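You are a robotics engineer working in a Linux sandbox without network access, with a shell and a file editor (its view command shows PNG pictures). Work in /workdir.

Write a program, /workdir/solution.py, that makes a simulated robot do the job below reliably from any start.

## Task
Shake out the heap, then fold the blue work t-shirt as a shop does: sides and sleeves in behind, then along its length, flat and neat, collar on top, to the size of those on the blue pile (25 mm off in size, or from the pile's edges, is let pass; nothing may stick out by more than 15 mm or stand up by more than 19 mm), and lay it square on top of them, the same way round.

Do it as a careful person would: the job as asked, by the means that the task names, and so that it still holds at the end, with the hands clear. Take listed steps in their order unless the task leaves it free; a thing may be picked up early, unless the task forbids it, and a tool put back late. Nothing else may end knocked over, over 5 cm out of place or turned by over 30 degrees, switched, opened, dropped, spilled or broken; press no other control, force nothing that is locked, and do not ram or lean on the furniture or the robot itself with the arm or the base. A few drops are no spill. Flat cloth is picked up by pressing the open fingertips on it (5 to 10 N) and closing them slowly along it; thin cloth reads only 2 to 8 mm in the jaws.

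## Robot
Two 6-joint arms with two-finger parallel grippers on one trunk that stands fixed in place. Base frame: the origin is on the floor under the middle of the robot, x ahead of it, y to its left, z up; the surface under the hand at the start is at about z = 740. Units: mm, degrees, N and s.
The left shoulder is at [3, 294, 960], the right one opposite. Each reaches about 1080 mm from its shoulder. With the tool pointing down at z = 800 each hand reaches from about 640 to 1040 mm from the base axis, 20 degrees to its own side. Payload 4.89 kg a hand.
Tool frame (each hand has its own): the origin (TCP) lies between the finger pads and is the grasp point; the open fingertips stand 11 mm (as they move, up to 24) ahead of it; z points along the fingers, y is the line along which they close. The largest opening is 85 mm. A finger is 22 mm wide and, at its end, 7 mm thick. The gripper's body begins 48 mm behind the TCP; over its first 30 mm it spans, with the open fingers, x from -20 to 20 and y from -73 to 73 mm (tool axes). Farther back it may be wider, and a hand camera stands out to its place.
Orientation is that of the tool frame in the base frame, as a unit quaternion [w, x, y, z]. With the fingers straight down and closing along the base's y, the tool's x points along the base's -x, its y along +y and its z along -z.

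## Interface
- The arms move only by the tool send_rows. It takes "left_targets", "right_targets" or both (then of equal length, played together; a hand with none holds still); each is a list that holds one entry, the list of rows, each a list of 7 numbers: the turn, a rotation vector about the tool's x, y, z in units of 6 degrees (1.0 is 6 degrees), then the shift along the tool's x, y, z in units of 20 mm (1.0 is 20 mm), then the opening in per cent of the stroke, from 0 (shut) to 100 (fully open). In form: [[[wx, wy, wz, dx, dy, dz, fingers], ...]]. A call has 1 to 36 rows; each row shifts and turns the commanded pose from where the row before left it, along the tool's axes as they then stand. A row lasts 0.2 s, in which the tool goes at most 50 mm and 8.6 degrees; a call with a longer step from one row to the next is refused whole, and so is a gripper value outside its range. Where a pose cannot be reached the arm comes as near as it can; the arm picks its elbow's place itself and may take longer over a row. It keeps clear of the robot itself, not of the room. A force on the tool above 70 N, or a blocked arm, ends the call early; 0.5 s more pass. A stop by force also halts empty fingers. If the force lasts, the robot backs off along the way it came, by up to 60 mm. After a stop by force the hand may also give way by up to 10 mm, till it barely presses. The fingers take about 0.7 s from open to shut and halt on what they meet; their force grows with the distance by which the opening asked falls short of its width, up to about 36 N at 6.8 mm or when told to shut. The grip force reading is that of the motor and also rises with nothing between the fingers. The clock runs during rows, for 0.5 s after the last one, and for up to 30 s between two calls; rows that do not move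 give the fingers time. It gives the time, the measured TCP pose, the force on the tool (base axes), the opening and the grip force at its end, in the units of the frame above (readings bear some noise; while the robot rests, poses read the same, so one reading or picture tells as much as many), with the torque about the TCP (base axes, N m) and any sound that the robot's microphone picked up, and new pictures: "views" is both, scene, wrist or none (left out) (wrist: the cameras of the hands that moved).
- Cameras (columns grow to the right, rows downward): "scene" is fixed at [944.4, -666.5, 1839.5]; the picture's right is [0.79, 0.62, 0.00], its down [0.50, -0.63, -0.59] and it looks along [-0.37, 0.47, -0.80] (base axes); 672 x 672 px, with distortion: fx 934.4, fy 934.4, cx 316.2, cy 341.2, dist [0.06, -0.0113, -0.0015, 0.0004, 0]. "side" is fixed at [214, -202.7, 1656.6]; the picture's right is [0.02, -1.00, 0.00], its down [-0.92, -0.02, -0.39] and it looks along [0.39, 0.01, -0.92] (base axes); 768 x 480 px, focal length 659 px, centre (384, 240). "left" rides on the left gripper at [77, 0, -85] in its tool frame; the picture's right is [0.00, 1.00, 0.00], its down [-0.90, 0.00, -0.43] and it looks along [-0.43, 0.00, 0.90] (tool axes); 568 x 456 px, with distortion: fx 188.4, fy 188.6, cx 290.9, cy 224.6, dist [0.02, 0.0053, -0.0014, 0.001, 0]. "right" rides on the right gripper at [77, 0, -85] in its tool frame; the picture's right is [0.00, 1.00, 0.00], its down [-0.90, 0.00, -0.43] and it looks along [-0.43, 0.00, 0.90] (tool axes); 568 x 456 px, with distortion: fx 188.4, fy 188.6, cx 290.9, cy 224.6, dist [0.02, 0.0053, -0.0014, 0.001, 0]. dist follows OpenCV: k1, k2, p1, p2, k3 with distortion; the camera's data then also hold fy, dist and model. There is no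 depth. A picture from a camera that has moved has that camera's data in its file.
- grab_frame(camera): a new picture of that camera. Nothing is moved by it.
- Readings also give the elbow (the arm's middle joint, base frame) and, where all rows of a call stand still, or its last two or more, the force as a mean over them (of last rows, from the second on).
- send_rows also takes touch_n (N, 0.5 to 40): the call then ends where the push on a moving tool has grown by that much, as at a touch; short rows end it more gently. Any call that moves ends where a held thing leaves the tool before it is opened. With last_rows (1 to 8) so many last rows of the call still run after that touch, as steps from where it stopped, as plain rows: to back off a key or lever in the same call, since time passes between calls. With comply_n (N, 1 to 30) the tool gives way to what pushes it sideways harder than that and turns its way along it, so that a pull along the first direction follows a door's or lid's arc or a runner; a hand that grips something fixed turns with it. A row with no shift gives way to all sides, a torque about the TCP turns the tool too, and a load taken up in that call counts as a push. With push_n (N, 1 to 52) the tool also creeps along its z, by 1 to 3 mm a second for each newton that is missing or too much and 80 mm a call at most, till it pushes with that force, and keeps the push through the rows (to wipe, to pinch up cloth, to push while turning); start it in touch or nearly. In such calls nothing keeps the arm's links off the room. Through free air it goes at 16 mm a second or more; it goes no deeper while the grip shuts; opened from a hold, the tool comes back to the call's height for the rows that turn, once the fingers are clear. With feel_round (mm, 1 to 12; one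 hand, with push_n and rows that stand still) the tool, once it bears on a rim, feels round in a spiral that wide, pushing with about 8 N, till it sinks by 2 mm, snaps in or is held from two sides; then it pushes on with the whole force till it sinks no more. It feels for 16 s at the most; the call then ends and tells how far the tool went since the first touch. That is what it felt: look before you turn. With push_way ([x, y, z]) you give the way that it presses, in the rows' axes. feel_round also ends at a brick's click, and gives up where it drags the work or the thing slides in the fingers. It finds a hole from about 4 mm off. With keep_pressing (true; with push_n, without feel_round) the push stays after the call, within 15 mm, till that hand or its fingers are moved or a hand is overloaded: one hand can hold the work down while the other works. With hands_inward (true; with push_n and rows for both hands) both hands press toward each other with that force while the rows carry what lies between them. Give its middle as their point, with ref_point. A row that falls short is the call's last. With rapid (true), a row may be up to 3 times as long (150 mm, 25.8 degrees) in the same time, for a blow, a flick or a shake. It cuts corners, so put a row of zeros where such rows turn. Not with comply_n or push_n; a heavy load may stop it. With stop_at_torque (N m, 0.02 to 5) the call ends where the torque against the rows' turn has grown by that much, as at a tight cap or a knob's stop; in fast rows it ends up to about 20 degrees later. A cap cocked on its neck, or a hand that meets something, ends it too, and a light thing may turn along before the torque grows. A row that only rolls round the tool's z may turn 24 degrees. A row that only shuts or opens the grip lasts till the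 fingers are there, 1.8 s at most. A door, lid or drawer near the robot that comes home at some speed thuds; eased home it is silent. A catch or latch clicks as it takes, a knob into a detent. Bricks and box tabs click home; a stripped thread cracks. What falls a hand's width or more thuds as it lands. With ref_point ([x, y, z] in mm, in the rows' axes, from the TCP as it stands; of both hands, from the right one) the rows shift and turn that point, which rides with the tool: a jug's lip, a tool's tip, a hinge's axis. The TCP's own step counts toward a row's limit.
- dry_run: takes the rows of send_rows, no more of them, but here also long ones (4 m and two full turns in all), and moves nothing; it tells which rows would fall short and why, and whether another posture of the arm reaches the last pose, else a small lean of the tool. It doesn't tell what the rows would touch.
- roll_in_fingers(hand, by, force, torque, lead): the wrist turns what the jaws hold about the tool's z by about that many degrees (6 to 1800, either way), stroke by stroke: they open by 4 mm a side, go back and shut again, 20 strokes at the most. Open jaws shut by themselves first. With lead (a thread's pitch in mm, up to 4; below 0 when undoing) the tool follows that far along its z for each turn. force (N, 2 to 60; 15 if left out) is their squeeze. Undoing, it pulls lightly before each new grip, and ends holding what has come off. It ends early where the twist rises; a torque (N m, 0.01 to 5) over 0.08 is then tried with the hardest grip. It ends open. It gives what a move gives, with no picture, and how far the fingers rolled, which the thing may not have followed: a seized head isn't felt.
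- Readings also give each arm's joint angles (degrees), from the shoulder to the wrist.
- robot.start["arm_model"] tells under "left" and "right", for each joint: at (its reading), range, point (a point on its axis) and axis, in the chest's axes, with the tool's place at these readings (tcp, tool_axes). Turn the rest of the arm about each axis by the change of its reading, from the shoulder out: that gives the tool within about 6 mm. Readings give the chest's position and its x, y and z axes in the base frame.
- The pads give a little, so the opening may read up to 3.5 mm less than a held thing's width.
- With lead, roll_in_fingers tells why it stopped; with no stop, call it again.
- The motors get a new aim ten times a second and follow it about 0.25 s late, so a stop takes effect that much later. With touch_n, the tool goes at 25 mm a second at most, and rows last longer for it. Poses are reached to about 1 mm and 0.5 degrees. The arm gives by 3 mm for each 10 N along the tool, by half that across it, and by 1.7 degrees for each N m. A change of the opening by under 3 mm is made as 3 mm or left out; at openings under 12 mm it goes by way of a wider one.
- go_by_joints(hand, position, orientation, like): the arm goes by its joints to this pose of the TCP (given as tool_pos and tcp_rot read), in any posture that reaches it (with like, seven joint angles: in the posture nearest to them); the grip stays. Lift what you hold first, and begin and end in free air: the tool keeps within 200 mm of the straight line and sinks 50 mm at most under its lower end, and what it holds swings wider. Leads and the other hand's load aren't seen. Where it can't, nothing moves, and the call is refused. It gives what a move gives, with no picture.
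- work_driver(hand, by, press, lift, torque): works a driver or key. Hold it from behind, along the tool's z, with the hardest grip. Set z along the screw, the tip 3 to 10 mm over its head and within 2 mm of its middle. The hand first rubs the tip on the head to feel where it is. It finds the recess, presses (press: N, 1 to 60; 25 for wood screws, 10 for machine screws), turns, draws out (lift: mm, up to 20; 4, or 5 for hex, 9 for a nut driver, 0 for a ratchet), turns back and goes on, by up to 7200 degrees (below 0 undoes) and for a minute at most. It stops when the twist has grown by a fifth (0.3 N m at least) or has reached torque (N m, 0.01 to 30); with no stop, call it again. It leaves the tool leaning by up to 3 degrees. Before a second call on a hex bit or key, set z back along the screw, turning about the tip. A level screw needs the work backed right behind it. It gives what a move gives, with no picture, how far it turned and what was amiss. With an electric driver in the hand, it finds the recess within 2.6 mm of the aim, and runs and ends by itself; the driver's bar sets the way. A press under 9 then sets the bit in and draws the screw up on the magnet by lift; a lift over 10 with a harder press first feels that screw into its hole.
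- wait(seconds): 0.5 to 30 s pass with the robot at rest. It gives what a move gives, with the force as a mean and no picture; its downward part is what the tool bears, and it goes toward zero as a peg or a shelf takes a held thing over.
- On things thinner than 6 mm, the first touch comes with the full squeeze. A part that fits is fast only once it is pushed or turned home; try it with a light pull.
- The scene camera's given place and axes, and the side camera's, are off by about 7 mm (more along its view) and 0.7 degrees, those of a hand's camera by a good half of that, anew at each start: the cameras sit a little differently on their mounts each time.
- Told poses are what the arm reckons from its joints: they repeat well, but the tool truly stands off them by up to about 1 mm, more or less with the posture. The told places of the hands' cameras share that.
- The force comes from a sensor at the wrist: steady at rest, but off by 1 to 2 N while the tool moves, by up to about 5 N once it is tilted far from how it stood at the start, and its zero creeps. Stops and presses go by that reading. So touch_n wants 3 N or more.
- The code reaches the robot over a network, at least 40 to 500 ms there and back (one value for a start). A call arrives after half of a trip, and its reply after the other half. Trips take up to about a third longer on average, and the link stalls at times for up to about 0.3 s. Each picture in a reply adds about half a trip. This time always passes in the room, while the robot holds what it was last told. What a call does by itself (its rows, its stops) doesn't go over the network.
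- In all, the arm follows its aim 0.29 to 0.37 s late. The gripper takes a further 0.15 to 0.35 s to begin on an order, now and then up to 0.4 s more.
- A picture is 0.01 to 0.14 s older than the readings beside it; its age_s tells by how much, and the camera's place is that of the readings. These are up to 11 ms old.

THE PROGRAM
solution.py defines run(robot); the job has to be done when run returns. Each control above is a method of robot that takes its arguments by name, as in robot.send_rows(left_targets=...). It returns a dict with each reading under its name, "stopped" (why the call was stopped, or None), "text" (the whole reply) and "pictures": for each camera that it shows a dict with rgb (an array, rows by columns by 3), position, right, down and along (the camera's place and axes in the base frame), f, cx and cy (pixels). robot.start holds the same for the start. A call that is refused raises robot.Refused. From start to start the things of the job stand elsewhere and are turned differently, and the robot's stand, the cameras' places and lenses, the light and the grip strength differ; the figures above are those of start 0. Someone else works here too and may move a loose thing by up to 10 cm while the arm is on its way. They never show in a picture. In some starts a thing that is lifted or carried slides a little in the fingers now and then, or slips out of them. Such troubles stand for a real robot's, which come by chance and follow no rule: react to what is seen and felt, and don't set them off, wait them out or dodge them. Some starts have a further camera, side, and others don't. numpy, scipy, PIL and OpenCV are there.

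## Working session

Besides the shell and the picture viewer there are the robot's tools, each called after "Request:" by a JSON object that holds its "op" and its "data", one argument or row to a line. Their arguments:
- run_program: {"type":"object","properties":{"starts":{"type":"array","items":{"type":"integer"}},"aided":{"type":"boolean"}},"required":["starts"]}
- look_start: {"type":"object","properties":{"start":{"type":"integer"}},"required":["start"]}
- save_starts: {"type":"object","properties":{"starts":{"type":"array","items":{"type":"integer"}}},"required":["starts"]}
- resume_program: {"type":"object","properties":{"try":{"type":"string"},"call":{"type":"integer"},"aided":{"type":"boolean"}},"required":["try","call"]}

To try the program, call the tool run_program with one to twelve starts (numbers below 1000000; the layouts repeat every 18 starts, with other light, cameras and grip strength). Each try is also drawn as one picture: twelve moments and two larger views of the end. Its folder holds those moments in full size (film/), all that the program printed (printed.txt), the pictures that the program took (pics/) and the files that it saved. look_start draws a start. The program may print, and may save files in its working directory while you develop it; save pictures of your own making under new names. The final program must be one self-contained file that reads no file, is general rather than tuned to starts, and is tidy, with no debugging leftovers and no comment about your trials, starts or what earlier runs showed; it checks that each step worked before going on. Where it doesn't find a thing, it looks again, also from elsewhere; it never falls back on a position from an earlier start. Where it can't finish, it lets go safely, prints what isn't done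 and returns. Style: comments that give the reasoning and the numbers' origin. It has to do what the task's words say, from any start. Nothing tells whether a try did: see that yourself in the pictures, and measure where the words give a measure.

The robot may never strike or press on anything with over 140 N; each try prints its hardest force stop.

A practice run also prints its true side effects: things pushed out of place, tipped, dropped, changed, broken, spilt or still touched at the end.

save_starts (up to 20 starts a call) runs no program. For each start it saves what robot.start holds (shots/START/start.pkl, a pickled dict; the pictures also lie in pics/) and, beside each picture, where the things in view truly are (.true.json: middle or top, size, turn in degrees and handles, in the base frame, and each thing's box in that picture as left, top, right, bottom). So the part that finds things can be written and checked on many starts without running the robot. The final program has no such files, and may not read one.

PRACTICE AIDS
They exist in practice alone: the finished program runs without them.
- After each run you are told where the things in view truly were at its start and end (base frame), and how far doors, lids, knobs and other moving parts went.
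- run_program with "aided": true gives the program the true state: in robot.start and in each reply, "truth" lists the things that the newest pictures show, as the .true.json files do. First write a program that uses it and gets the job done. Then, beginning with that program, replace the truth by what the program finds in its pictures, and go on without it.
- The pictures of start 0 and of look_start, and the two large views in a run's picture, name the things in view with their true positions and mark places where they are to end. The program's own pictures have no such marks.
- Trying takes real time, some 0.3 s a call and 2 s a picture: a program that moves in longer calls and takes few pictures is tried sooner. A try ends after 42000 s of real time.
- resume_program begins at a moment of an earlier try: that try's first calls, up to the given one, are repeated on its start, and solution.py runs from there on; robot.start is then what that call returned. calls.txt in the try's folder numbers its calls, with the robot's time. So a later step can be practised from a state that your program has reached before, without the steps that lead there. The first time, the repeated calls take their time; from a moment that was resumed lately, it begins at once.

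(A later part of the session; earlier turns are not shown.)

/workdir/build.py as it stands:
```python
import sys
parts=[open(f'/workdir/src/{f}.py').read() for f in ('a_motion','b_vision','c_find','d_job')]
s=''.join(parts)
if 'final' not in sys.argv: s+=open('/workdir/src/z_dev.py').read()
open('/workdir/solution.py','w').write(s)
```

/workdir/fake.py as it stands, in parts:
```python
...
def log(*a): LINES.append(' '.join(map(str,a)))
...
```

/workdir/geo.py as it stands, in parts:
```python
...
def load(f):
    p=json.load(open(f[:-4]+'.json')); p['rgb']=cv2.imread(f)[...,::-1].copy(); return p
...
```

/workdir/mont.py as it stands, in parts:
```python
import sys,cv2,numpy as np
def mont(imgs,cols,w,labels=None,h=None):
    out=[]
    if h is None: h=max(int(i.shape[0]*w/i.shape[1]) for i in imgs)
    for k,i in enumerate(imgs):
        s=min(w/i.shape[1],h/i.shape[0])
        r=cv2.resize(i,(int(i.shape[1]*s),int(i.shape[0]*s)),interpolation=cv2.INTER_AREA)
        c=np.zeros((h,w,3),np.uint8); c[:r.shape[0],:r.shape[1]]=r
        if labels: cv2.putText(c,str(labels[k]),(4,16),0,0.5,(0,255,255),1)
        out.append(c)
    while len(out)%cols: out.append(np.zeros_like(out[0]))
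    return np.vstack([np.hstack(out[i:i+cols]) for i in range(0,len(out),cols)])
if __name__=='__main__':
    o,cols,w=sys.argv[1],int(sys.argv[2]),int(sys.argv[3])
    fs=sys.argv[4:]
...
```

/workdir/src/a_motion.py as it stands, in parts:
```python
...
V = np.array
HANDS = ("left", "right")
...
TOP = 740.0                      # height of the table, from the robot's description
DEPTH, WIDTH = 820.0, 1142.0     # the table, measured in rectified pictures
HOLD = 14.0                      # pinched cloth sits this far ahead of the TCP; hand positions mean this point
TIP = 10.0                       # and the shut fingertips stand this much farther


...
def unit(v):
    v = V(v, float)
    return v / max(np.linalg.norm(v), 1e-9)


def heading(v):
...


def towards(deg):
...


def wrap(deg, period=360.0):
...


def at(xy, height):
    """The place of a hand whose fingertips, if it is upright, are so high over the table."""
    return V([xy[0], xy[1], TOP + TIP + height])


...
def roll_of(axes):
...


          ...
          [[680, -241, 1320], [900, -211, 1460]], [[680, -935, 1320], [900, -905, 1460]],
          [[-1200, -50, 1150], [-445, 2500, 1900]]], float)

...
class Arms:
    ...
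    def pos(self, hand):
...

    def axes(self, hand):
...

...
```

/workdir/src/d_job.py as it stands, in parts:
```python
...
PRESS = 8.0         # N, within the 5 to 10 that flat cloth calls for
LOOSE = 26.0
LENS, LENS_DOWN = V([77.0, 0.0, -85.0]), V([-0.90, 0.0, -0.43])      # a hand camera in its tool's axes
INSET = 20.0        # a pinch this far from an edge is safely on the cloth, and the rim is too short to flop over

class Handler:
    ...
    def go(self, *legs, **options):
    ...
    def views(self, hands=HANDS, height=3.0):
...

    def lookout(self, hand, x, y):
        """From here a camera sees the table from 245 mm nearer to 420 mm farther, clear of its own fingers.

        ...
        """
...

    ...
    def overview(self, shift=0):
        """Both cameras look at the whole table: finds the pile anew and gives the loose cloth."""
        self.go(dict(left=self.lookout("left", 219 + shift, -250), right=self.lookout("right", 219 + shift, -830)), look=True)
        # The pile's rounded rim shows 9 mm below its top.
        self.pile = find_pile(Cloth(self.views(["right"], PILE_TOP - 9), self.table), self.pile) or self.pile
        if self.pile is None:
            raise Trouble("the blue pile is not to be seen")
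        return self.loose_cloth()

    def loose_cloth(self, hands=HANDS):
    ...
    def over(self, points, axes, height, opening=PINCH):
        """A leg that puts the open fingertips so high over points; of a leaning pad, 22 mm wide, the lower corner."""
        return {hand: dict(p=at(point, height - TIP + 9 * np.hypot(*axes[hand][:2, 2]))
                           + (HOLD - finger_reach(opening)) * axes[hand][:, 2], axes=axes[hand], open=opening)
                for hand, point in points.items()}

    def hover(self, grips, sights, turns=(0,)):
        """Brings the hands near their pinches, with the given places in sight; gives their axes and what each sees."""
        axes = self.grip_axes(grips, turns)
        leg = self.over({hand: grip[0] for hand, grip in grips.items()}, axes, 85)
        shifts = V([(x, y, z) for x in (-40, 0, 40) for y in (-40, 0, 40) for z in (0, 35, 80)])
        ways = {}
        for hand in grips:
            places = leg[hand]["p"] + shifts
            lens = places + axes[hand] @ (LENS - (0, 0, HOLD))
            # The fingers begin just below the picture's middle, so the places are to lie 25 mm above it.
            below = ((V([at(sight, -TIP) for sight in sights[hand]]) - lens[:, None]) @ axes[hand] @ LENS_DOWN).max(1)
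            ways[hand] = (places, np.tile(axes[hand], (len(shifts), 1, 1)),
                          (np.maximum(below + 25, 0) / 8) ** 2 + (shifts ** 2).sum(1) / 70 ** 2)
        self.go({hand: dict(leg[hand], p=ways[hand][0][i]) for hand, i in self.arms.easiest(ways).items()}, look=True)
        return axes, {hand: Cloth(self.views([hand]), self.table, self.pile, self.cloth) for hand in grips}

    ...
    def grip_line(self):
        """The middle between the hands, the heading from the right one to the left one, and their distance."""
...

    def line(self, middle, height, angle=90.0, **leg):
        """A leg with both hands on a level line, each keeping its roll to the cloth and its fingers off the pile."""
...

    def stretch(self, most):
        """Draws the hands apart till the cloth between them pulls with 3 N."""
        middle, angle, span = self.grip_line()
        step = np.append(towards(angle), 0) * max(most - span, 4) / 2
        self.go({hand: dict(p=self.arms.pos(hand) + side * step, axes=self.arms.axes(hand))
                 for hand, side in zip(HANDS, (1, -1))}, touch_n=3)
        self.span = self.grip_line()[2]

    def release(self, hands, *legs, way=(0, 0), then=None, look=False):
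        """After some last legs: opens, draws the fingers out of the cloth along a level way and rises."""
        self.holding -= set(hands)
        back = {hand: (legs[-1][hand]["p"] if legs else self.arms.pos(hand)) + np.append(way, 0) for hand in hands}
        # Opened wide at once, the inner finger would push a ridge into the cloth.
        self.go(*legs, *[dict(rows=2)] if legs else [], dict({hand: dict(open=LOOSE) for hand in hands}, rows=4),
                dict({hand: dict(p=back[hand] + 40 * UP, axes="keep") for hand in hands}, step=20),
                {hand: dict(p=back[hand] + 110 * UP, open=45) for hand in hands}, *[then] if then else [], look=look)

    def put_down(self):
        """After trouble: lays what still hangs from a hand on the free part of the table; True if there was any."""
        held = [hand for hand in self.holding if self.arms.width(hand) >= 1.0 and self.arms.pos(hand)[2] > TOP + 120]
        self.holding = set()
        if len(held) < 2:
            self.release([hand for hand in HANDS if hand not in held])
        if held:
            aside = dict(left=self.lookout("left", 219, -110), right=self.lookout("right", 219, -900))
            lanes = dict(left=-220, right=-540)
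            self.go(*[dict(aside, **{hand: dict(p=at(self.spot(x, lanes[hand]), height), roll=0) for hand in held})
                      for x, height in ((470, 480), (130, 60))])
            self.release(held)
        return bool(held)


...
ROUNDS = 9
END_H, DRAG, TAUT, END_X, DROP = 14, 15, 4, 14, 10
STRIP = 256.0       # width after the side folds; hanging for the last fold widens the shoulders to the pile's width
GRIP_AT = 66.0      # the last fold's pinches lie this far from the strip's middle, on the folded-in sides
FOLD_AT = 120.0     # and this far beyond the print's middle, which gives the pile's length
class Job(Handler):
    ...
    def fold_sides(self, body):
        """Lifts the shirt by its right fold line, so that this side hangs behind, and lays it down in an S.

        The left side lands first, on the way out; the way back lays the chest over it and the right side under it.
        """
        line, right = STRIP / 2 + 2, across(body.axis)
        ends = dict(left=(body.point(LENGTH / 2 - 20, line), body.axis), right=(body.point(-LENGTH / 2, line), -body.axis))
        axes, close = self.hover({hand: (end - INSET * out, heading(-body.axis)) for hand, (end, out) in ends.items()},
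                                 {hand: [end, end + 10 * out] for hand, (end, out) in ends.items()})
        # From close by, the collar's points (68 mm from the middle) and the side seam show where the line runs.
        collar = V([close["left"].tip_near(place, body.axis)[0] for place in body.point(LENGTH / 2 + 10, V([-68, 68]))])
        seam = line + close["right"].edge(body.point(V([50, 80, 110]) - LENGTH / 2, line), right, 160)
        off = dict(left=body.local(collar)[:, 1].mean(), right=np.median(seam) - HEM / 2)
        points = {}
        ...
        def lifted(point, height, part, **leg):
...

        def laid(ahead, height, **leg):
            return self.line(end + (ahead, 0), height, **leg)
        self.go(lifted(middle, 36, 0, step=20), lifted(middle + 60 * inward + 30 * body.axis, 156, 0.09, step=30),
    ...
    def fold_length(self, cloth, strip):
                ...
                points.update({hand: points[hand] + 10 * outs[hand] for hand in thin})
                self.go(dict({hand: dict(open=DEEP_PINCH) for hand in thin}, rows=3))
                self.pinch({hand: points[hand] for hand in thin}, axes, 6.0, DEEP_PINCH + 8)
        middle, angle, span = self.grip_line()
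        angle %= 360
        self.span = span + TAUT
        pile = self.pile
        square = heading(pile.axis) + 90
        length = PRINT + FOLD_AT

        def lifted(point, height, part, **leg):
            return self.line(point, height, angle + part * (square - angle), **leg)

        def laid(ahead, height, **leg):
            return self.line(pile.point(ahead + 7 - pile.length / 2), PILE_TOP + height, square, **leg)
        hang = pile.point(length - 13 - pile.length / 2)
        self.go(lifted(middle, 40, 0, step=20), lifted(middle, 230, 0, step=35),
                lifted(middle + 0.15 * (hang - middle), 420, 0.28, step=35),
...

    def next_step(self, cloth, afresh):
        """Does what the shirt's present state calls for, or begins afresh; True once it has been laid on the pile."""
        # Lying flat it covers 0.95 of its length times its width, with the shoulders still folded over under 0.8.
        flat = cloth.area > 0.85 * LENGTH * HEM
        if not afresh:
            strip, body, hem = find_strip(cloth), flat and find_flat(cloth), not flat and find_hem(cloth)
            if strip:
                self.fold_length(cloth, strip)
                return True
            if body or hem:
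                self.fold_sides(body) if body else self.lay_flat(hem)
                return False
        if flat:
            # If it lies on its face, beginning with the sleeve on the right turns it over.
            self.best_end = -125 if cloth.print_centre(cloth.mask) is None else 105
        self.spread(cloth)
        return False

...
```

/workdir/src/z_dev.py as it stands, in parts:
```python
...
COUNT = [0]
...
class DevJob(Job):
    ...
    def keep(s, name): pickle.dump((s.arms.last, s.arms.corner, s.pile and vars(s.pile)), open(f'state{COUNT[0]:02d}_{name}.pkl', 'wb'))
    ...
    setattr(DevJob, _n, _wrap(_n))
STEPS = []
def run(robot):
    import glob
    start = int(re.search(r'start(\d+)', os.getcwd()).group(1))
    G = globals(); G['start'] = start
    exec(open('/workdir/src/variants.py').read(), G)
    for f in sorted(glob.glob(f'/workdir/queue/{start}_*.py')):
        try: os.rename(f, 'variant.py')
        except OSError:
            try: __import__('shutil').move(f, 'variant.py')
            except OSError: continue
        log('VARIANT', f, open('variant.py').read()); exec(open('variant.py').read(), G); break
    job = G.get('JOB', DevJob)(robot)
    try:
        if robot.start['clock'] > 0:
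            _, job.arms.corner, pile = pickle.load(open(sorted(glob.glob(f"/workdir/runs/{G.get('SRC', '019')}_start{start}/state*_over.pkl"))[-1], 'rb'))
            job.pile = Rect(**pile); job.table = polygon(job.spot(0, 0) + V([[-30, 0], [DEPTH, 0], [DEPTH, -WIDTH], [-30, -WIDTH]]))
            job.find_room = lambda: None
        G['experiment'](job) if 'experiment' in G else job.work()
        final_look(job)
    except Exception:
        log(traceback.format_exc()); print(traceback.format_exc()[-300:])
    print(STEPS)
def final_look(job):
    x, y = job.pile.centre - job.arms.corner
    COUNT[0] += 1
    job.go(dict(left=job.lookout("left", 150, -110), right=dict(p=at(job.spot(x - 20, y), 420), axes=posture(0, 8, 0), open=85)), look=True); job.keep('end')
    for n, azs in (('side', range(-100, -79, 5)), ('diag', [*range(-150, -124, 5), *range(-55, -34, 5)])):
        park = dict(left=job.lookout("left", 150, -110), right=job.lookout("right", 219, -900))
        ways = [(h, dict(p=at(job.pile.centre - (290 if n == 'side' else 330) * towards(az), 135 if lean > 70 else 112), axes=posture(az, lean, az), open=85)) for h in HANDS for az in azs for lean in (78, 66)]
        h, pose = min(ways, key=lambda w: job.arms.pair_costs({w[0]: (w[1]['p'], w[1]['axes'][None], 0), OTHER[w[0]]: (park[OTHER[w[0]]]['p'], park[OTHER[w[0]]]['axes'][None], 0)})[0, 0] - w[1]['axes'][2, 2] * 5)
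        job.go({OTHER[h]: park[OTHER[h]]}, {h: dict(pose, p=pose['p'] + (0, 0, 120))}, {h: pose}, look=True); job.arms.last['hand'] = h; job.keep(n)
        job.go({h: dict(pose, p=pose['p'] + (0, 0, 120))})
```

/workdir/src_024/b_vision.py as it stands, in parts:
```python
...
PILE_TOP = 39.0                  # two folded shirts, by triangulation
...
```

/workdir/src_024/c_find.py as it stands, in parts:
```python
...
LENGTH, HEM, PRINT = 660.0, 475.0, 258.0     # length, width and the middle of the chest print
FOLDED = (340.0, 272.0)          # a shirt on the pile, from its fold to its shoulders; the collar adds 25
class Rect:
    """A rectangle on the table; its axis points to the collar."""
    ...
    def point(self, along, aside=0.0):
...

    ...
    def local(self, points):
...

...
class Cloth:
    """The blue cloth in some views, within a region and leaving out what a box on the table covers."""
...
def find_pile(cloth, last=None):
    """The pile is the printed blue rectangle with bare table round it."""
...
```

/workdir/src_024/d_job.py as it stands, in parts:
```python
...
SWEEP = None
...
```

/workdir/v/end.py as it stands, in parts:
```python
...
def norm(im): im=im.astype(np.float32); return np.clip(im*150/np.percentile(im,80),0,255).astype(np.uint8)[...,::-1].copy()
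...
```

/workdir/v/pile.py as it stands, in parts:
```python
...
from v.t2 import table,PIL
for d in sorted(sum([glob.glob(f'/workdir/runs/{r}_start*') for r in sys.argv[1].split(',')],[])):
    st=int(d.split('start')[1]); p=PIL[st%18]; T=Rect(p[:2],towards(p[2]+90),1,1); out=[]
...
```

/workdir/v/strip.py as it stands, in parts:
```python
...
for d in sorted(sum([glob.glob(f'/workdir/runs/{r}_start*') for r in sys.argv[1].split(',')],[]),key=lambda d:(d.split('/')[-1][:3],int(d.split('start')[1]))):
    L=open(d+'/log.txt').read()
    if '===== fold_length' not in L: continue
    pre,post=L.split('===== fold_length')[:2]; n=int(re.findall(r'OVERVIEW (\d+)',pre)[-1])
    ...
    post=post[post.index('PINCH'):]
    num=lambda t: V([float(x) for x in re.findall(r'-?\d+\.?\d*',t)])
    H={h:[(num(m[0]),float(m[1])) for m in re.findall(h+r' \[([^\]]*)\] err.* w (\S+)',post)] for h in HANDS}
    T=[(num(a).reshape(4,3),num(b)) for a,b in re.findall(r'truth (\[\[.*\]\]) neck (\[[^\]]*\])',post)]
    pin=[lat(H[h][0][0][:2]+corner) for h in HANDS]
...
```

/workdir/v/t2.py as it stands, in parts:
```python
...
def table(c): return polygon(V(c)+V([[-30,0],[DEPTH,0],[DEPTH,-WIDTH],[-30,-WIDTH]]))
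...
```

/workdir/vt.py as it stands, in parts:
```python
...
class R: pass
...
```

```bash
cd /workdir && sed -i 's/\[\[-1200, -50, 1150\], \[-445, 2500, 1900\]\]/[[-1200, 70, 1100], [-420, 2500, 1900]]/' src/a_motion.py && sed -i 's/job.lookout("left", 150, -110)/job.lookout("left", 219, -200)/g' src/z_dev.py && python - <<'E'
p='/workdir/src/d_job.py'; s=open(p).read()
s=s.replace('''aside = dict(left=self.lookout("left", 219, -110)''','''aside = dict(left=self.lookout("left", 219, -200)''')
s=s.replace("END_H, DRAG, TAUT, END_X, DROP = 14, 15, 4, 14, 10","END_H, LAND, TAUT, END_X, SKEW = 14, 205, 4, -160, 12").replace("GRIP_AT = 66.0","GRIP_AT = 85.0")
a=s.index("        def laid(ahead, height, **leg):\n            return self.line(pile.point(ahead + 7"); b=s.index("    def next_step")
s=s[:a]+'''        def laid(along, height, **leg):
            aside = np.interp(along, (END_X, LAND), (4, 4 + SKEW))
            return self.line(pile.point(along + 11, aside), PILE_TOP + height, square, **leg)
        hang = pile.point(LAND)
        self.go(lifted(middle, 40, 0, step=20), lifted(middle, 230, 0, step=35),
                lifted(middle + 0.15 * (hang - middle), 420, 0.28, step=35),
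                lifted(middle + 0.78 * (hang - middle), 430, 0.8, step=35),
                laid(LAND, 372, step=20), dict(rows=3))
        self.release(HANDS, laid(LAND, 338, step=15), laid(LAND - 35, 305, step=20), laid(10, 173, step=30),
                     laid(END_X + 42, 45, step=30), laid(END_X, END_H, step=15),
                     way=-20 * pile.axis, then=dict(left=self.lookout("left", 219, -250)))

'''+s[b:]
s=s.replace("        length = PRINT + FOLD_AT\n","")
# keep the first measure of the pile unless it has been moved
s=s.replace('''        self.pile = find_pile(Cloth(self.views(["right"], PILE_TOP - 9), self.table), self.pile) or self.pile
''','''        pile = find_pile(Cloth(self.views(["right"], PILE_TOP - 9), self.table), self.pile)
        # The shirt may touch the pile and blur its outline, so a new measure counts only if it is sound or far off.
        if pile and (self.pile is None or abs(pile.width - FOLDED[1]) < 6 or np.linalg.norm(pile.centre - self.pile.centre) > 14):
            self.pile = pile
''')
open(p,'w').write(s)
E
python build.py; python fake.py 15 2>&1 | grep -v "rack\|right right" | cut -c1-150
```

```text
0 clock 182.4 flat [  30. -350.] -10
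1 clock 185.6 flat [   0. -350.] -10
2 clock 183.6 flat [  90. -360.] -5
3 clock 186.0 flat [   0. -350.] -10
4 clock 185.6 flat [  30. -350.] -10
5 clock 183.8 flat [  45. -350.] -10
6 clock 186.0 flat [   0. -350.] -10
    spread   -- rows 5 {'room': 75, 'limits': 7, 'arms': 350} lean {'right': 6} cpu 0.0
7 clock 183.4 flat [  30. -350.] -10
    fold_length   -- rows 40 {'room': 68, 'limits': -136, 'arms': 41} lean {'left': 84, 'right': 24} cpu 0.8
    fold_length   -- rows 52 {'room': 49, 'limits': -132, 'arms': 44} lean {'left': 72, 'right': 24} cpu 1.1
8 clock 186.6 flat [   0. -350.] -10
9 clock 186.4 flat [  30. -350.] -10
10 clock 185.6 flat [   0. -350.] -10
11 clock 188.0 flat [  60. -350.] -10
12 clock 188.6 flat [  60. -320.] -10
13 clock 186.2 flat [  15. -350.] -10
14 clock 182.2 flat [  60. -360.] -5
15 clock 187.6 flat [  30. -350.] -10
16 clock 186.4 flat [  60. -360.] -5
17 clock 178.9 flat [   0. -350.] -10
    fold_length   -- rows 17 {'room': 88, 'limits': 9, 'arms': 133} lean {'left': 10, 'right': 66} cpu 0.0
    fold_length   -- rows 3 {'room': 128, 'limits': 9, 'arms': 133} lean {'right': 66} cpu 0.0
    fold_length   -- rows 9 {'room': 88, 'limits': 9, 'arms': 108} lean {'left': 10, 'right': 66} cpu 0.0
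```

```bash
cd /workdir && sed -i 's/line, right = STRIP \/ 2 + 2, across/line, right = STRIP \/ 2 + LINE, across/; s/^END_H, LAND, TAUT, END_X, SKEW = 14, 205, 4, -160, 12/END_H, LAND, TAUT, END_X, SKEW, LINE = 14, 205, 4, -160, 12, 2/' src/d_job.py && python build.py && q(){ echo "$2" > queue/$1_a.py; }; q 66 "STRIP=268.;GRIP_AT=84"; q 20 "STRIP=268.;GRIP_AT=92"; q 40 "STRIP=268.;GRIP_AT=84;LINE=-5;SKEW=5"; q 45 "STRIP=276.;GRIP_AT=92;LINE=-5;SKEW=5"; q 32 "STRIP=276.;GRIP_AT=86"; q 52 "STRIP=268.;GRIP_AT=92;LINE=-5;SKEW=5"
```

```text
(no output)
```

Request:
{"op": "run_program", "data": {
  "starts": [66,20,40,45,32,52],
  "aided": true
}}

```text
start 66: the program ran to its end; ended at 233 s after 59 calls; force stops 0; side effects: none; picture: runs/030_start66/film.png
truly, at the start (base frame, mm): blue work t-shirt middle [471.0, -233.0, 780.0], its own corners (two of the hem, then the upper outer ends) [[359.0, -273.0, 742.0], [474.0, -211.0, 742.0], [420.0, -371.0, 741.0], [376.0, -199.0, 741.0]], the middle of its top edge [603.0, -203.0, 745.0], 13% lying open; folded blue work t-shirt middle [446.0, -572.0, 769.0], turned -87.0 degrees; folded blue work t-shirt middle [451.0, -578.0, 749.0], turned -90.0 degrees
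truly, at the end (base frame, mm): blue work t-shirt middle [430.0, -577.0, 793.0], its own corners (two of the hem, then the upper outer ends) [[533.0, -496.0, 794.0], [531.0, -650.0, 787.0], [531.0, -597.0, 781.0], [545.0, -585.0, 796.0]], the middle of its top edge [627.0, -569.0, 781.0], 31% lying open; folded blue work t-shirt middle [446.0, -572.0, 769.0], turned -87.0 degrees; folded blue work t-shirt middle [451.0, -578.0, 749.0], turned -90.0 degrees
['spread', 'shake_an', 'shake_an', 'lay_flat', 'fold_sid', 'fold_len']

start 20: the program ran to its end; ended at 200 s after 50 calls; force stops 0; side effects: none; picture: runs/030_start20/film.png
truly, at the start (base frame, mm): blue work t-shirt middle [492.0, 78.0, 780.0], its own corners (two of the hem, then the upper outer ends) [[373.0, 85.0, 742.0], [503.0, 97.0, 742.0], [391.0, -29.0, 741.0], [418.0, 146.0, 741.0]], the middle of its top edge [625.0, 54.0, 745.0], 13% lying open; folded blue work t-shirt middle [409.0, -303.0, 769.0], turned -94.0 degrees; folded blue work t-shirt middle [414.0, -316.0, 749.0], turned -96.0 degrees
truly, at the end (base frame, mm): blue work t-shirt middle [395.0, -321.0, 791.0], its own corners (two of the hem, then the upper outer ends) [[524.0, -258.0, 787.0], [497.0, -427.0, 789.0], [509.0, -349.0, 784.0], [480.0, -330.0, 789.0]], the middle of its top edge [581.0, -344.0, 781.0], 31% lying open; folded blue work t-shirt middle [409.0, -303.0, 769.0], turned -94.0 degrees; folded blue work t-shirt middle [414.0, -316.0, 749.0], turned -96.0 degrees
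['spread', 'shake_an', 'lay_flat', 'fold_sid', 'fold_len']

start 40: the program ran to its end; ended at 227 s after 59 calls; force stops 0; side effects: none; picture: runs/030_start40/film.png
truly, at the start (base frame, mm): blue work t-shirt middle [540.0, -84.0, 780.0], its own corners (two of the hem, then the upper outer ends) [[421.0, -80.0, 742.0], [550.0, -64.0, 741.0], [442.0, -194.0, 741.0], [463.0, -18.0, 741.0]], the middle of its top edge [674.0, -103.0, 745.0], 13% lying open; folded blue work t-shirt middle [496.0, -375.0, 769.0], turned -90.0 degrees; folded blue work t-shirt middle [502.0, -384.0, 749.0], turned -93.0 degrees
truly, at the end (base frame, mm): blue work t-shirt middle [483.0, -375.0, 791.0], its own corners (two of the hem, then the upper outer ends) [[603.0, -314.0, 787.0], [605.0, -447.0, 784.0], [592.0, -364.0, 785.0], [571.0, -390.0, 796.0]], the middle of its top edge [674.0, -369.0, 781.0], 30% lying open; folded blue work t-shirt middle [496.0, -375.0, 769.0], turned -90.0 degrees; folded blue work t-shirt middle [502.0, -384.0, 749.0], turned -93.0 degrees
['spread', 'shake_an', 'shake_an', 'lay_flat', 'fold_sid', 'fold_len']

start 45: the program ran to its end; ended at 200 s after 50 calls; force stops 0; side effects: none; picture: runs/030_start45/film.png
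truly, at the start (base frame, mm): blue work t-shirt middle [551.0, -105.0, 780.0], its own corners (two of the hem, then the upper outer ends) [[436.0, -74.0, 742.0], [565.0, -88.0, 741.0], [430.0, -190.0, 741.0], [491.0, -23.0, 741.0]], the middle of its top edge [677.0, -154.0, 745.0], 13% lying open; folded blue work t-shirt middle [523.0, -349.0, 769.0], turned -87.0 degrees; folded blue work t-shirt middle [528.0, -354.0, 749.0], turned -89.0 degrees
truly, at the end (base frame, mm): blue work t-shirt middle [518.0, -357.0, 791.0], its own corners (two of the hem, then the upper outer ends) [[630.0, -260.0, 786.0], [629.0, -445.0, 785.0], [639.0, -384.0, 786.0], [611.0, -347.0, 788.0]], the middle of its top edge [715.0, -357.0, 776.0], 33% lying open; folded blue work t-shirt middle [523.0, -349.0, 769.0], turned -87.0 degrees; folded blue work t-shirt middle [528.0, -354.0, 749.0], turned -89.0 degrees
['spread', 'shake_an', 'lay_flat', 'fold_sid', 'fold_len']

start 32: the program ran to its end; ended at 179 s after 50 calls; force stops 0; side effects: none; picture: runs/030_start32/film.png
truly, at the start (base frame, mm): blue work t-shirt middle [515.0, 39.0, 780.0], its own corners (two of the hem, then the upper outer ends) [[396.0, 34.0, 742.0], [524.0, 59.0, 742.0], [426.0, -78.0, 741.0], [434.0, 99.0, 741.0]], the middle of its top edge [650.0, 29.0, 745.0], 13% lying open; folded blue work t-shirt middle [468.0, -309.0, 769.0], turned -96.0 degrees; folded blue work t-shirt middle [472.0, -323.0, 749.0], turned -99.0 degrees
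truly, at the end (base frame, mm): blue work t-shirt middle [448.0, -314.0, 793.0], its own corners (two of the hem, then the upper outer ends) [[562.0, -262.0, 794.0], [545.0, -385.0, 785.0], [544.0, -329.0, 789.0], [550.0, -318.0, 792.0]], the middle of its top edge [639.0, -354.0, 781.0], 31% lying open; folded blue work t-shirt middle [468.0, -309.0, 769.0], turned -96.0 degrees; folded blue work t-shirt middle [472.0, -323.0, 749.0], turned -99.0 degrees
['spread', 'shake_an', 'lay_flat', 'fold_sid', 'fold_len']

start 52: the program ran to its end; ended at 218 s after 59 calls; force stops 0; side effects: none; picture: runs/030_start52/film.png
truly, at the start (base frame, mm): blue work t-shirt middle [489.0, -77.0, 780.0], its own corners (two of the hem, then the upper outer ends) [[373.0, -47.0, 742.0], [503.0, -60.0, 742.0], [369.0, -163.0, 741.0], [428.0, 4.0, 741.0]], the middle of its top edge [615.0, -125.0, 745.0], 13% lying open; folded blue work t-shirt middle [465.0, -510.0, 769.0], turned -86.0 degrees; folded blue work t-shirt middle [470.0, -514.0, 749.0], turned -89.0 degrees
truly, at the end (base frame, mm): blue work t-shirt middle [442.0, -514.0, 791.0], its own corners (two of the hem, then the upper outer ends) [[551.0, -423.0, 792.0], [559.0, -628.0, 781.0], [562.0, -547.0, 780.0], [523.0, -497.0, 801.0]], the middle of its top edge [631.0, -485.0, 781.0], 32% lying open; folded blue work t-shirt middle [465.0, -510.0, 769.0], turned -86.0 degrees; folded blue work t-shirt middle [470.0, -514.0, 749.0], turned -89.0 degrees
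['spread', 'shake_an', 'shake_an', 'lay_flat', 'fold_sid', 'fold_len']
```

```bash
cd /workdir && python v/strip.py 030 2>&1 | cut -c1-200; python v/end.py 030 | cut -c1-140
```

```text
030_start20  W269 print-7 neck+7 hem +65 -42 pinch +90 -93 w 6.8 6.8 | hang w 6.5 6.5 neck [3. 2.] hem [  59. -100.] sl [-23. -17.]
030_start32  W267 print-13 neck-13 hem +65 -45 pinch +80 -91 w 8.1 7.1 | hang w 7.6 6.4 neck [-11.   1.] hem [ 55. -55.] sl [ 0. 12.]
030_start40  W262 print-6 neck+12 hem +53 -58 pinch +80 -89 w 7.6 6.5 | hang w 6.5 6.1 neck [-8. 13.] hem [ 58. -61.] sl [ 19. -10.]
030_start45  W276 print-5 neck+6 hem +65 -50 pinch +90 -94 w 7.1 6.0 | hang w 6.5 6.0 neck [4. 2.] hem [ 69. -85.] sl [-22.   6.]
030_start52  W274 print+7 neck+15 hem +55 -59 pinch +89 -96 w 8.4 6.7 | hang w 7.1 6.1 neck [-5.  6.] hem [  61. -126.] sl [-49. -10.]
030_start66  W260 print-4 neck+8 hem +55 -30 pinch +85 -83 w 8.7 6.7 | hang w 6.4 5.9 neck [-8.  5.] hem [ 57. -62.] sl [-14. -12.]
030_start20 top 38.0 mid [-13, -19, 12] neck [174, -29, 2] corners [[160, 121, 10], [-166, 125, 17], [-181, -130, 24], [146, -170, -7]] own 
030_start32 top 40.0 mid [-19, -7, 14] neck [175, -27, 2] corners [[162, 131, 15], [-174, 134, 20], [-186, -137, 23], [149, -158, 9]] own [[
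030_start40 top 38.0 mid [-13, 0, 12] neck [178, 6, 2] corners [[147, 151, 5], [-166, 135, 22], [-181, -124, 24], [147, -166, 4]] own [[107,
030_start45 top 39.0 mid [-5, -8, 12] neck [191, -18, -3] corners [[144, -167, -16], [169, 138, 17], [-169, 130, 22], [-173, -135, 13]] own 
030_start52 top 45.0 mid [-23, -2, 12] neck [167, 13, 2] corners [[144, -144, -2], [147, 158, 6], [-190, 129, 25], [-185, -132, 17]] own [[9
030_start66 top 44.0 mid [-16, -4, 14] neck [181, -6, 2] corners [[156, -149, 14], [171, 118, 33], [-178, 126, 10], [-180, -126, 23]] own [[
```

View /workdir/v/e.png

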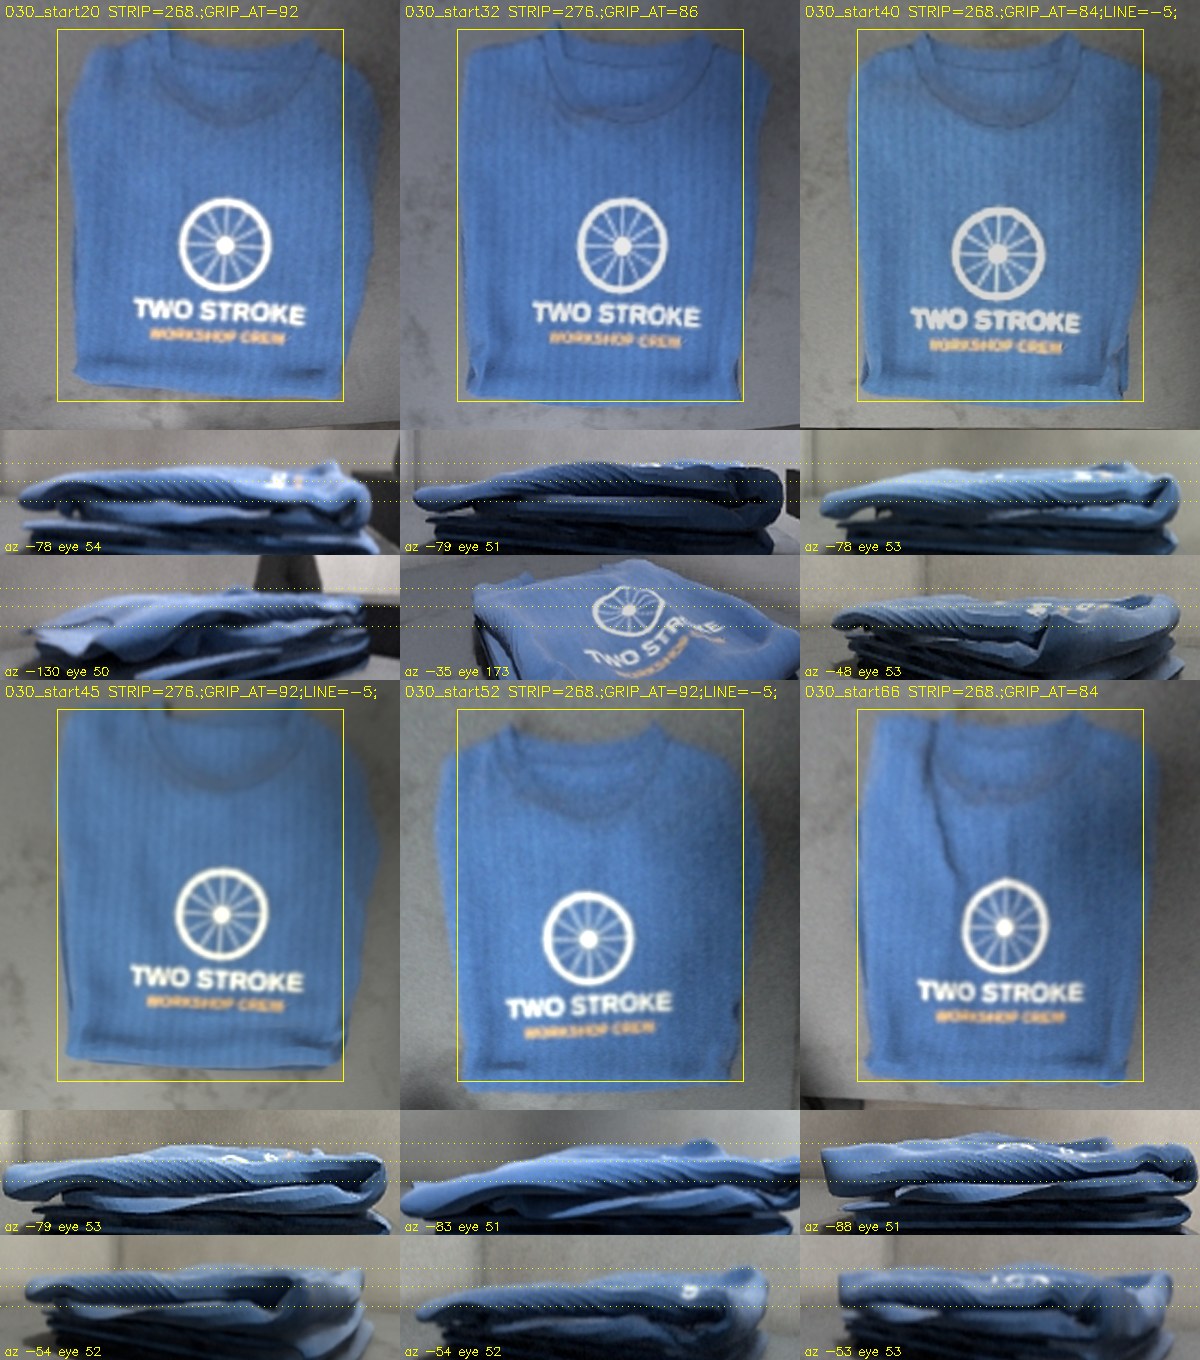

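```bash
cd /workdir && cat > v/hang.py <<'E'
import sys,os,re; sys.path.insert(0,'/workdir')
from vt import *
from v.t2 import table,PIL
num=lambda t: V([float(x) for x in re.findall(r'-?\d+\.?\d*',t)])
for d in sorted(sum([glob.glob(f'/workdir/runs/{r}_start*') for r in sys.argv[1].split(',')],[])):
    L=open(d+'/log.txt').read()
    if '===== fold_length' not in L: continue
    st=int(d.split('start')[1]); p=PIL[st%18]; R=Rect(p[:2],towards(p[2]+90),1,1)
    corner=pickle.load(open(sorted(glob.glob(d+'/state*_over.pkl'))[-1],'rb'))[1]
    post=L.split('===== fold_length')[1]; post=post[post.index('PINCH'):]
    H={h:[num(m) for m in re.findall(h+r' \[([^\]]*)\] err',post)] for h in HANDS}
    T=[(num(a).reshape(4,3),num(b)) for a,b in re.findall(r'truth (\[\[.*\]\]) neck (\[[^\]]*\])',post)]
    loc=lambda q: np.append(R.local(q[:2]+corner),q[2]-39).round().astype(int).tolist()
    i=[i for i,q in enumerate(H['left']) if q[2]>300][0]
    print(d[14:],'L',loc(H['left'][i]),'R',loc(H['right'][i]),'neck',loc(T[i][1]),'->',loc(T[i+1][1]),re.findall(r"lean \{'left': (\d+), 'right': (\d+)",post)[1:3])
E
python v/hang.py 030,027; grep -n "truth" runs/030_start20/log.txt | tail -7 | cut -c1-200; TRACE=1 python fake.py v 2 | grep -A2 "rows 5[0-9]\|rows 3[6-9]\|rows 40" | tail -9 | cut -c1-250
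```

```text
027_start28 L [190, 58, 364] R [191, -62, 366] neck [201, 23, 24] -> [164, 13, 2] [('36', '12'), ('36', '12')]
027_start31 L [194, 71, 367] R [194, -83, 364] neck [186, -5, 44] -> [146, -9, 2] [('36', '3'), ('36', '0')]
027_start36 L [192, 63, 365] R [193, -73, 366] neck [248, 13, 42] -> [164, -24, 2] [('72', '12'), ('68', '12')]
027_start39 L [200, 65, 368] R [199, -71, 368] neck [209, -6, 32] -> [176, -14, 2] [('48', '12'), ('44', '12')]
027_start47 L [197, 70, 369] R [199, -70, 367] neck [186, 13, 47] -> [142, -13, 2] [('60', '12'), ('56', '48')]
030_start20 L [212, 103, 368] R [211, -87, 366] neck [215, 10, 34] -> [174, -29, 2] [('24', '12'), ('18', '36')]
030_start32 L [208, 98, 370] R [208, -79, 367] neck [197, 11, 30] -> [175, -27, 2] [('36', '0'), ('32', '24')]
030_start40 L [208, 90, 368] R [204, -84, 369] neck [198, 16, 32] -> [178, 6, 2] [('36', '0'), ('36', '12')]
030_start45 L [214, 91, 367] R [209, -98, 370] neck [216, -2, 26] -> [191, -18, -3] [('36', '12'), ('36', '12')]
030_start52 L [200, 108, 370] R [202, -80, 371] neck [196, 20, 44] -> [167, 13, 2] [('48', '12'), ('48', '24')]
030_start66 L [206, 94, 365] R [203, -78, 367] neck [196, 13, 30] -> [181, -6, 2] [('72', '3'), ('72', '24')]
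223:      truth [[427, -782, 123], [413, -940, 110], [429, -864, 130], [426, -858, 168]] neck [ 440. -840.   73.] open 0.08 top 436.0
228:      truth [[340, -790, 47], [313, -959, 49], [325, -881, 44], [296, -862, 49]] neck [ 397. -876.   41.] open 0.31 top 77.0
233:      truth [[340, -790, 47], [313, -959, 49], [325, -881, 44], [296, -862, 49]] neck [ 397. -876.   41.] open 0.31 top 77.0
238:      truth [[340, -790, 47], [313, -959, 49], [325, -881, 44], [296, -862, 49]] neck [ 397. -876.   41.] open 0.31 top 77.0
243:      truth [[340, -790, 47], [313, -959, 49], [325, -881, 44], [296, -862, 49]] neck [ 397. -876.   41.] open 0.31 top 77.0
248:      truth [[340, -790, 47], [313, -959, 49], [325, -881, 44], [296, -862, 49]] neck [ 397. -876.   41.] open 0.31 top 77.0
253:      truth [[340, -790, 47], [313, -959, 49], [325, -881, 44], [296, -862, 49]] neck [ 397. -876.   41.] open 0.31 top 77.0
    spread       right 10@0 10@0 10@0 10@0 10@0 10@0 10@0 10@0 11@-0 12@0 12@0 12@0 11@0 10@-0
--
    fold_length   -- rows 38 {'room': 50, 'limits': 46, 'arms': 66} lean {'left': 24, 'right': 12} cpu 0.7
    fold_length       left 0@-180 0@0 0@0 0@0 0@0 0@0 0@0 0@0 3@-84 12@-90 17@-94 22@-99 24@-100 24@-100
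    fold_length       right 0@-90 0@0 0@0 0@0 0@0 0@0 0@0 0@0 0@0 0@0 5@-85 10@-89 12@-90 12@-90
--
    fold_length   -- rows 52 {'room': 50, 'limits': 51, 'arms': 54} lean {'left': 24, 'right': 36} cpu 1.0
    fold_length       left 24@-100 20@-98 9@-90 0@39 0@0 0@0 0@0 0@0 0@0 0@0 0@0 0@0 0@0 0@0 0@0 0@0 0@0 10@0 10@0
    fold_length       right 12@-90 12@-90 12@-90 12@-90 11@-124 12@-135 15@-145 24@-160 33@-160 36@-160 36@-160 36@-160 24@-160 24@-160 24@-160 24@-160 24@-160 24@-160 24@-160
```

```bash
cd /workdir && python - <<'E'
import re
p='src/a_motion.py'; s=open(p).read()
s=s.replace('''HOLD = 14.0                      # pinched cloth sits this far ahead of the TCP; hand positions mean this point
TIP = 10.0                       # and the shut fingertips stand this much farther
''','''HOLD = 24.0                      # pinched cloth leaves the shut fingertips so far ahead of the TCP; positions mean this point
''').replace('''"""The place of a hand whose fingertips, if it is upright, are so high over the table."""''','''"""The point so high over a place on the table."""''').replace("TOP + TIP + height","TOP + height")
open(p,'w').write(s)
p='src/d_job.py'; s=open(p).read()
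s=s.replace("height - TIP + 9","height + 9").replace("at(sight, -TIP)","at(sight, 0)")
s=s.replace('''        middle, angle, span = self.grip_line()
        angle %= 360
        self.span = span + TAUT
''','''        self.span += TAUT
        self.lay_on_pile()

    def lay_on_pile(self, lift=True):
        middle, angle, _ = self.grip_line()
        angle %= 360
''')
s=s.replace('''        self.go(lifted(middle, 40, 0, step=20), lifted(middle, 230''','''        if lift: self.go(lifted(middle, 40, 0, step=20), lifted(middle, 230''')
s=s.replace('''        self.go(*legs, *[dict(rows=2)] if legs else [], dict({hand: dict(open=LOOSE) for hand in hands}, rows=4),
''','''        if legs and SWEEP:
            mk = lambda b, r, o, n, axes: dict({h: dict(p=legs[-1][h]["p"] + np.append(b * unit(way), r), open=o, **axes) for h in hands}, rows=n)
            return self.go(*legs, dict(rows=2), *[mk(*w, dict(axes="keep")) for w in SWEEP], mk(SWEEP[-1][0], 110, 45, 1, {}), then)
        self.go(*legs, *[dict(rows=2)] if legs else [], dict({hand: dict(open=LOOSE) for hand in hands}, rows=4),
''').replace("LOOSE = 26.0\n","LOOSE = 26.0\nSWEEP = None\n").replace("laid(END_X + 42, 45, step=30)","laid(END_X + 42, END_H + 31, step=30)")
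open(p,'w').write(s)
p='src/z_dev.py'; s=open(p).read()
s=s.replace("TOP + TIP","TOP")
s=s.replace("STEPS = []\n",'''STEPS = []
def from_hang(job):
    job.holding = set(HANDS); _, angle, job.span = job.grip_line(); job.span = globals().get('SPAN', job.span)
    job.twist = {h: wrap(roll_of(job.arms.axes(h)) - angle) for h in HANDS}
    job.lay_on_pile(lift=job.arms.pos('left')[2] < TOP + 100)
''')
open(p,'w').write(s)
E
grep -n TIP src/*.py; python build.py; grep -A40 "===== fold_length" runs/030_start20/log.txt | grep "clock"; tail -14 runs/030_start20/calls.txt | head -7 | tr '\n' ';'; echo "SRC='030';experiment=from_hang;END_H=27;SKEW=4" > queue/20_a.py
```

```text
     real 5 clock 149.4  
     real 34 clock 153.2  
     real 79 clock 157.5  
     real 30 clock 159.2  
     real 172 clock 169.3  
     real 169 clock 183.2  
     real 3 clock 186.9  
     real 4 clock 192.3  
37 143.7 s send_rows;38 149.4 s send_rows;39 153.2 s send_rows;40 157.5 s send_rows;41 159.2 s send_rows;42 168.0 s send_rows;43 169.3 s send_rows;
```

Request:
{"op": "resume_program", "data": {
  "try": "030_start20",
  "call": 43,
  "aided": true
}}

```text
start 20: the program ran to its end; ended at 200 s after 7 calls; force stops 0; side effects: none; picture: runs/031_start20/film.png
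truly, at the start (base frame, mm): blue work t-shirt middle [492.0, 78.0, 780.0], its own corners (two of the hem, then the upper outer ends) [[373.0, 85.0, 742.0], [503.0, 97.0, 742.0], [391.0, -29.0, 741.0], [418.0, 146.0, 741.0]], the middle of its top edge [625.0, 54.0, 745.0], 13% lying open; folded blue work t-shirt middle [409.0, -303.0, 769.0], turned -94.0 degrees; folded blue work t-shirt middle [414.0, -316.0, 749.0], turned -96.0 degrees
truly, at the end (base frame, mm): blue work t-shirt middle [395.0, -319.0, 791.0], its own corners (two of the hem, then the upper outer ends) [[521.0, -257.0, 787.0], [494.0, -428.0, 786.0], [515.0, -351.0, 781.0], [485.0, -328.0, 789.0]], the middle of its top edge [582.0, -341.0, 781.0], 32% lying open; folded blue work t-shirt middle [409.0, -303.0, 769.0], turned -94.0 degrees; folded blue work t-shirt middle [414.0, -316.0, 749.0], turned -96.0 degrees
[]
```

```bash
cd /workdir && echo "SRC='030';experiment=from_hang;END_H=27;SKEW=4;SWEEP=[(0,0,16,4),(48,0,16,4)]" > queue/20_a.py
```

```text
(no output)
```

Request:
{"op": "resume_program", "data": {
  "try": "030_start20",
  "call": 43,
  "aided": true
}}

```text
start 20: the program ran to its end; ended at 201 s after 7 calls; force stops 0; side effects: none; picture: runs/032_start20/film.png
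truly, at the start (base frame, mm): blue work t-shirt middle [492.0, 78.0, 780.0], its own corners (two of the hem, then the upper outer ends) [[373.0, 85.0, 742.0], [503.0, 97.0, 742.0], [391.0, -29.0, 741.0], [418.0, 146.0, 741.0]], the middle of its top edge [625.0, 54.0, 745.0], 13% lying open; folded blue work t-shirt middle [409.0, -303.0, 769.0], turned -94.0 degrees; folded blue work t-shirt middle [414.0, -316.0, 749.0], turned -96.0 degrees
truly, at the end (base frame, mm): blue work t-shirt middle [356.0, -319.0, 789.0], its own corners (two of the hem, then the upper outer ends) [[481.0, -259.0, 787.0], [463.0, -424.0, 781.0], [476.0, -351.0, 783.0], [443.0, -329.0, 789.0]], the middle of its top edge [540.0, -341.0, 781.0], 31% lying open; folded blue work t-shirt middle [409.0, -303.0, 769.0], turned -94.0 degrees; folded blue work t-shirt middle [414.0, -316.0, 749.0], turned -96.0 degrees
[]
```

```bash
cd /workdir && echo "SRC='030';experiment=from_hang;END_H=40;SKEW=4;END_X=-168;SWEEP=[(0,0,16,4),(40,-8,16,4)]" > queue/20_a.py
```

```text
(no output)
```

Request:
{"op": "resume_program", "data": {
  "try": "030_start20",
  "call": 43,
  "aided": true
}}

```text
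start 20: the program ran to its end; ended at 201 s after 7 calls; force stops 0; side effects: none; picture: runs/033_start20/film.png
truly, at the start (base frame, mm): blue work t-shirt middle [492.0, 78.0, 780.0], its own corners (two of the hem, then the upper outer ends) [[373.0, 85.0, 742.0], [503.0, 97.0, 742.0], [391.0, -29.0, 741.0], [418.0, 146.0, 741.0]], the middle of its top edge [625.0, 54.0, 745.0], 13% lying open; folded blue work t-shirt middle [409.0, -303.0, 769.0], turned -94.0 degrees; folded blue work t-shirt middle [414.0, -316.0, 749.0], turned -96.0 degrees
truly, at the end (base frame, mm): blue work t-shirt middle [364.0, -323.0, 790.0], its own corners (two of the hem, then the upper outer ends) [[494.0, -266.0, 787.0], [468.0, -430.0, 781.0], [482.0, -361.0, 784.0], [453.0, -339.0, 787.0]], the middle of its top edge [548.0, -354.0, 781.0], 32% lying open; folded blue work t-shirt middle [409.0, -303.0, 769.0], turned -94.0 degrees; folded blue work t-shirt middle [414.0, -316.0, 749.0], turned -96.0 degrees
[]
```

```bash
cd /workdir; python v/end.py 031,032,033 | cut -c1-140
```

```text
031_start20 top 37.0 mid [-13, -17, 12] neck [175, -26, 2] corners [[167, 119, 13], [-170, 127, 10], [-180, -131, 23], [149, -169, -5]] own 
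032_start20 top 33.0 mid [-52, -20, 10] neck [133, -29, 2] corners [[127, 114, 12], [-203, 132, 7], [-218, -137, -5], [106, -170, -7]] own [
033_start20 top 34.0 mid [-43, -23, 11] neck [142, -41, 2] corners [[137, 110, 11], [-195, 127, 16], [-215, -135, 6], [109, -181, -7]] own [
```

View /workdir/v/e.png

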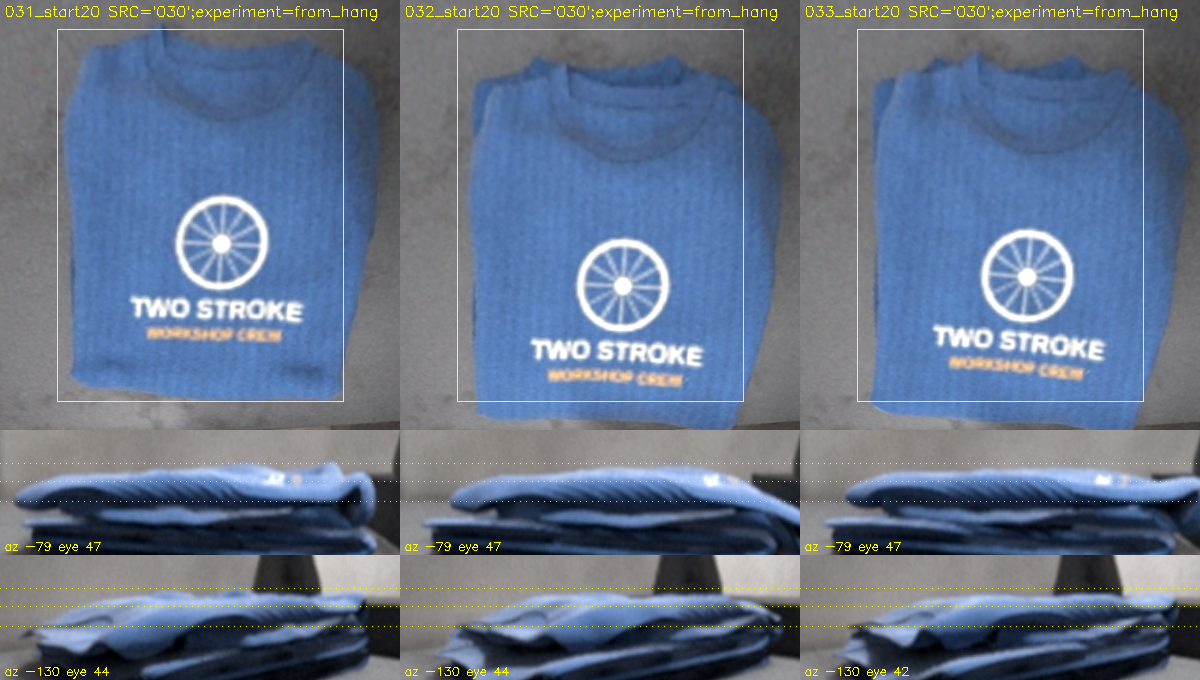

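```bash
cd /workdir && cat > queue/20_a.py <<'E'
SRC='030'
def experiment(job):
    job.holding = set(HANDS); _, angle, job.span = job.grip_line()
    job.twist = {h: wrap(roll_of(job.arms.axes(h)) - angle) for h in HANDS}
    pile=job.pile; square=heading(pile.axis)+90; R=Rect((409,-303),towards(-4),1,1)
    def laid(along,height,**leg): return job.line(pile.point(along+11,4),PILE_TOP+height,square,**leg)
    def tell(n):
        o=[o for o in job.arms.last['truth'] if 'work' in o['name']][0]
        print(n,R.local(job.grip_line()[0]).round(),'neck',R.local(V(o['neck'][:2])).round(),o['neck'][2]-779)
    job.go(laid(205,372),dict(rows=3)); tell('hang')
    for i in range(3): job.go(dict(left={},rows=1)); tell('wait')
    for n,legs in enumerate(([laid(205,338,step=15),laid(170,305,step=20)],[laid(10,173,step=30)],[laid(-60,112,step=30)],[laid(-118,58,step=30),laid(-160,27,step=15)])):
        job.go(*legs,look=n>0); tell(n); COUNT[0]+=1; job.keep('mid')
    global SWEEP
    SWEEP=[(0,0,16,4),(20,36,16,3)]
    job.release(HANDS,laid(-160,27),way=-20*pile.axis,then=dict(left=job.lookout("left",219,-250))); tell('end')
E
```

```text
(no output)
```

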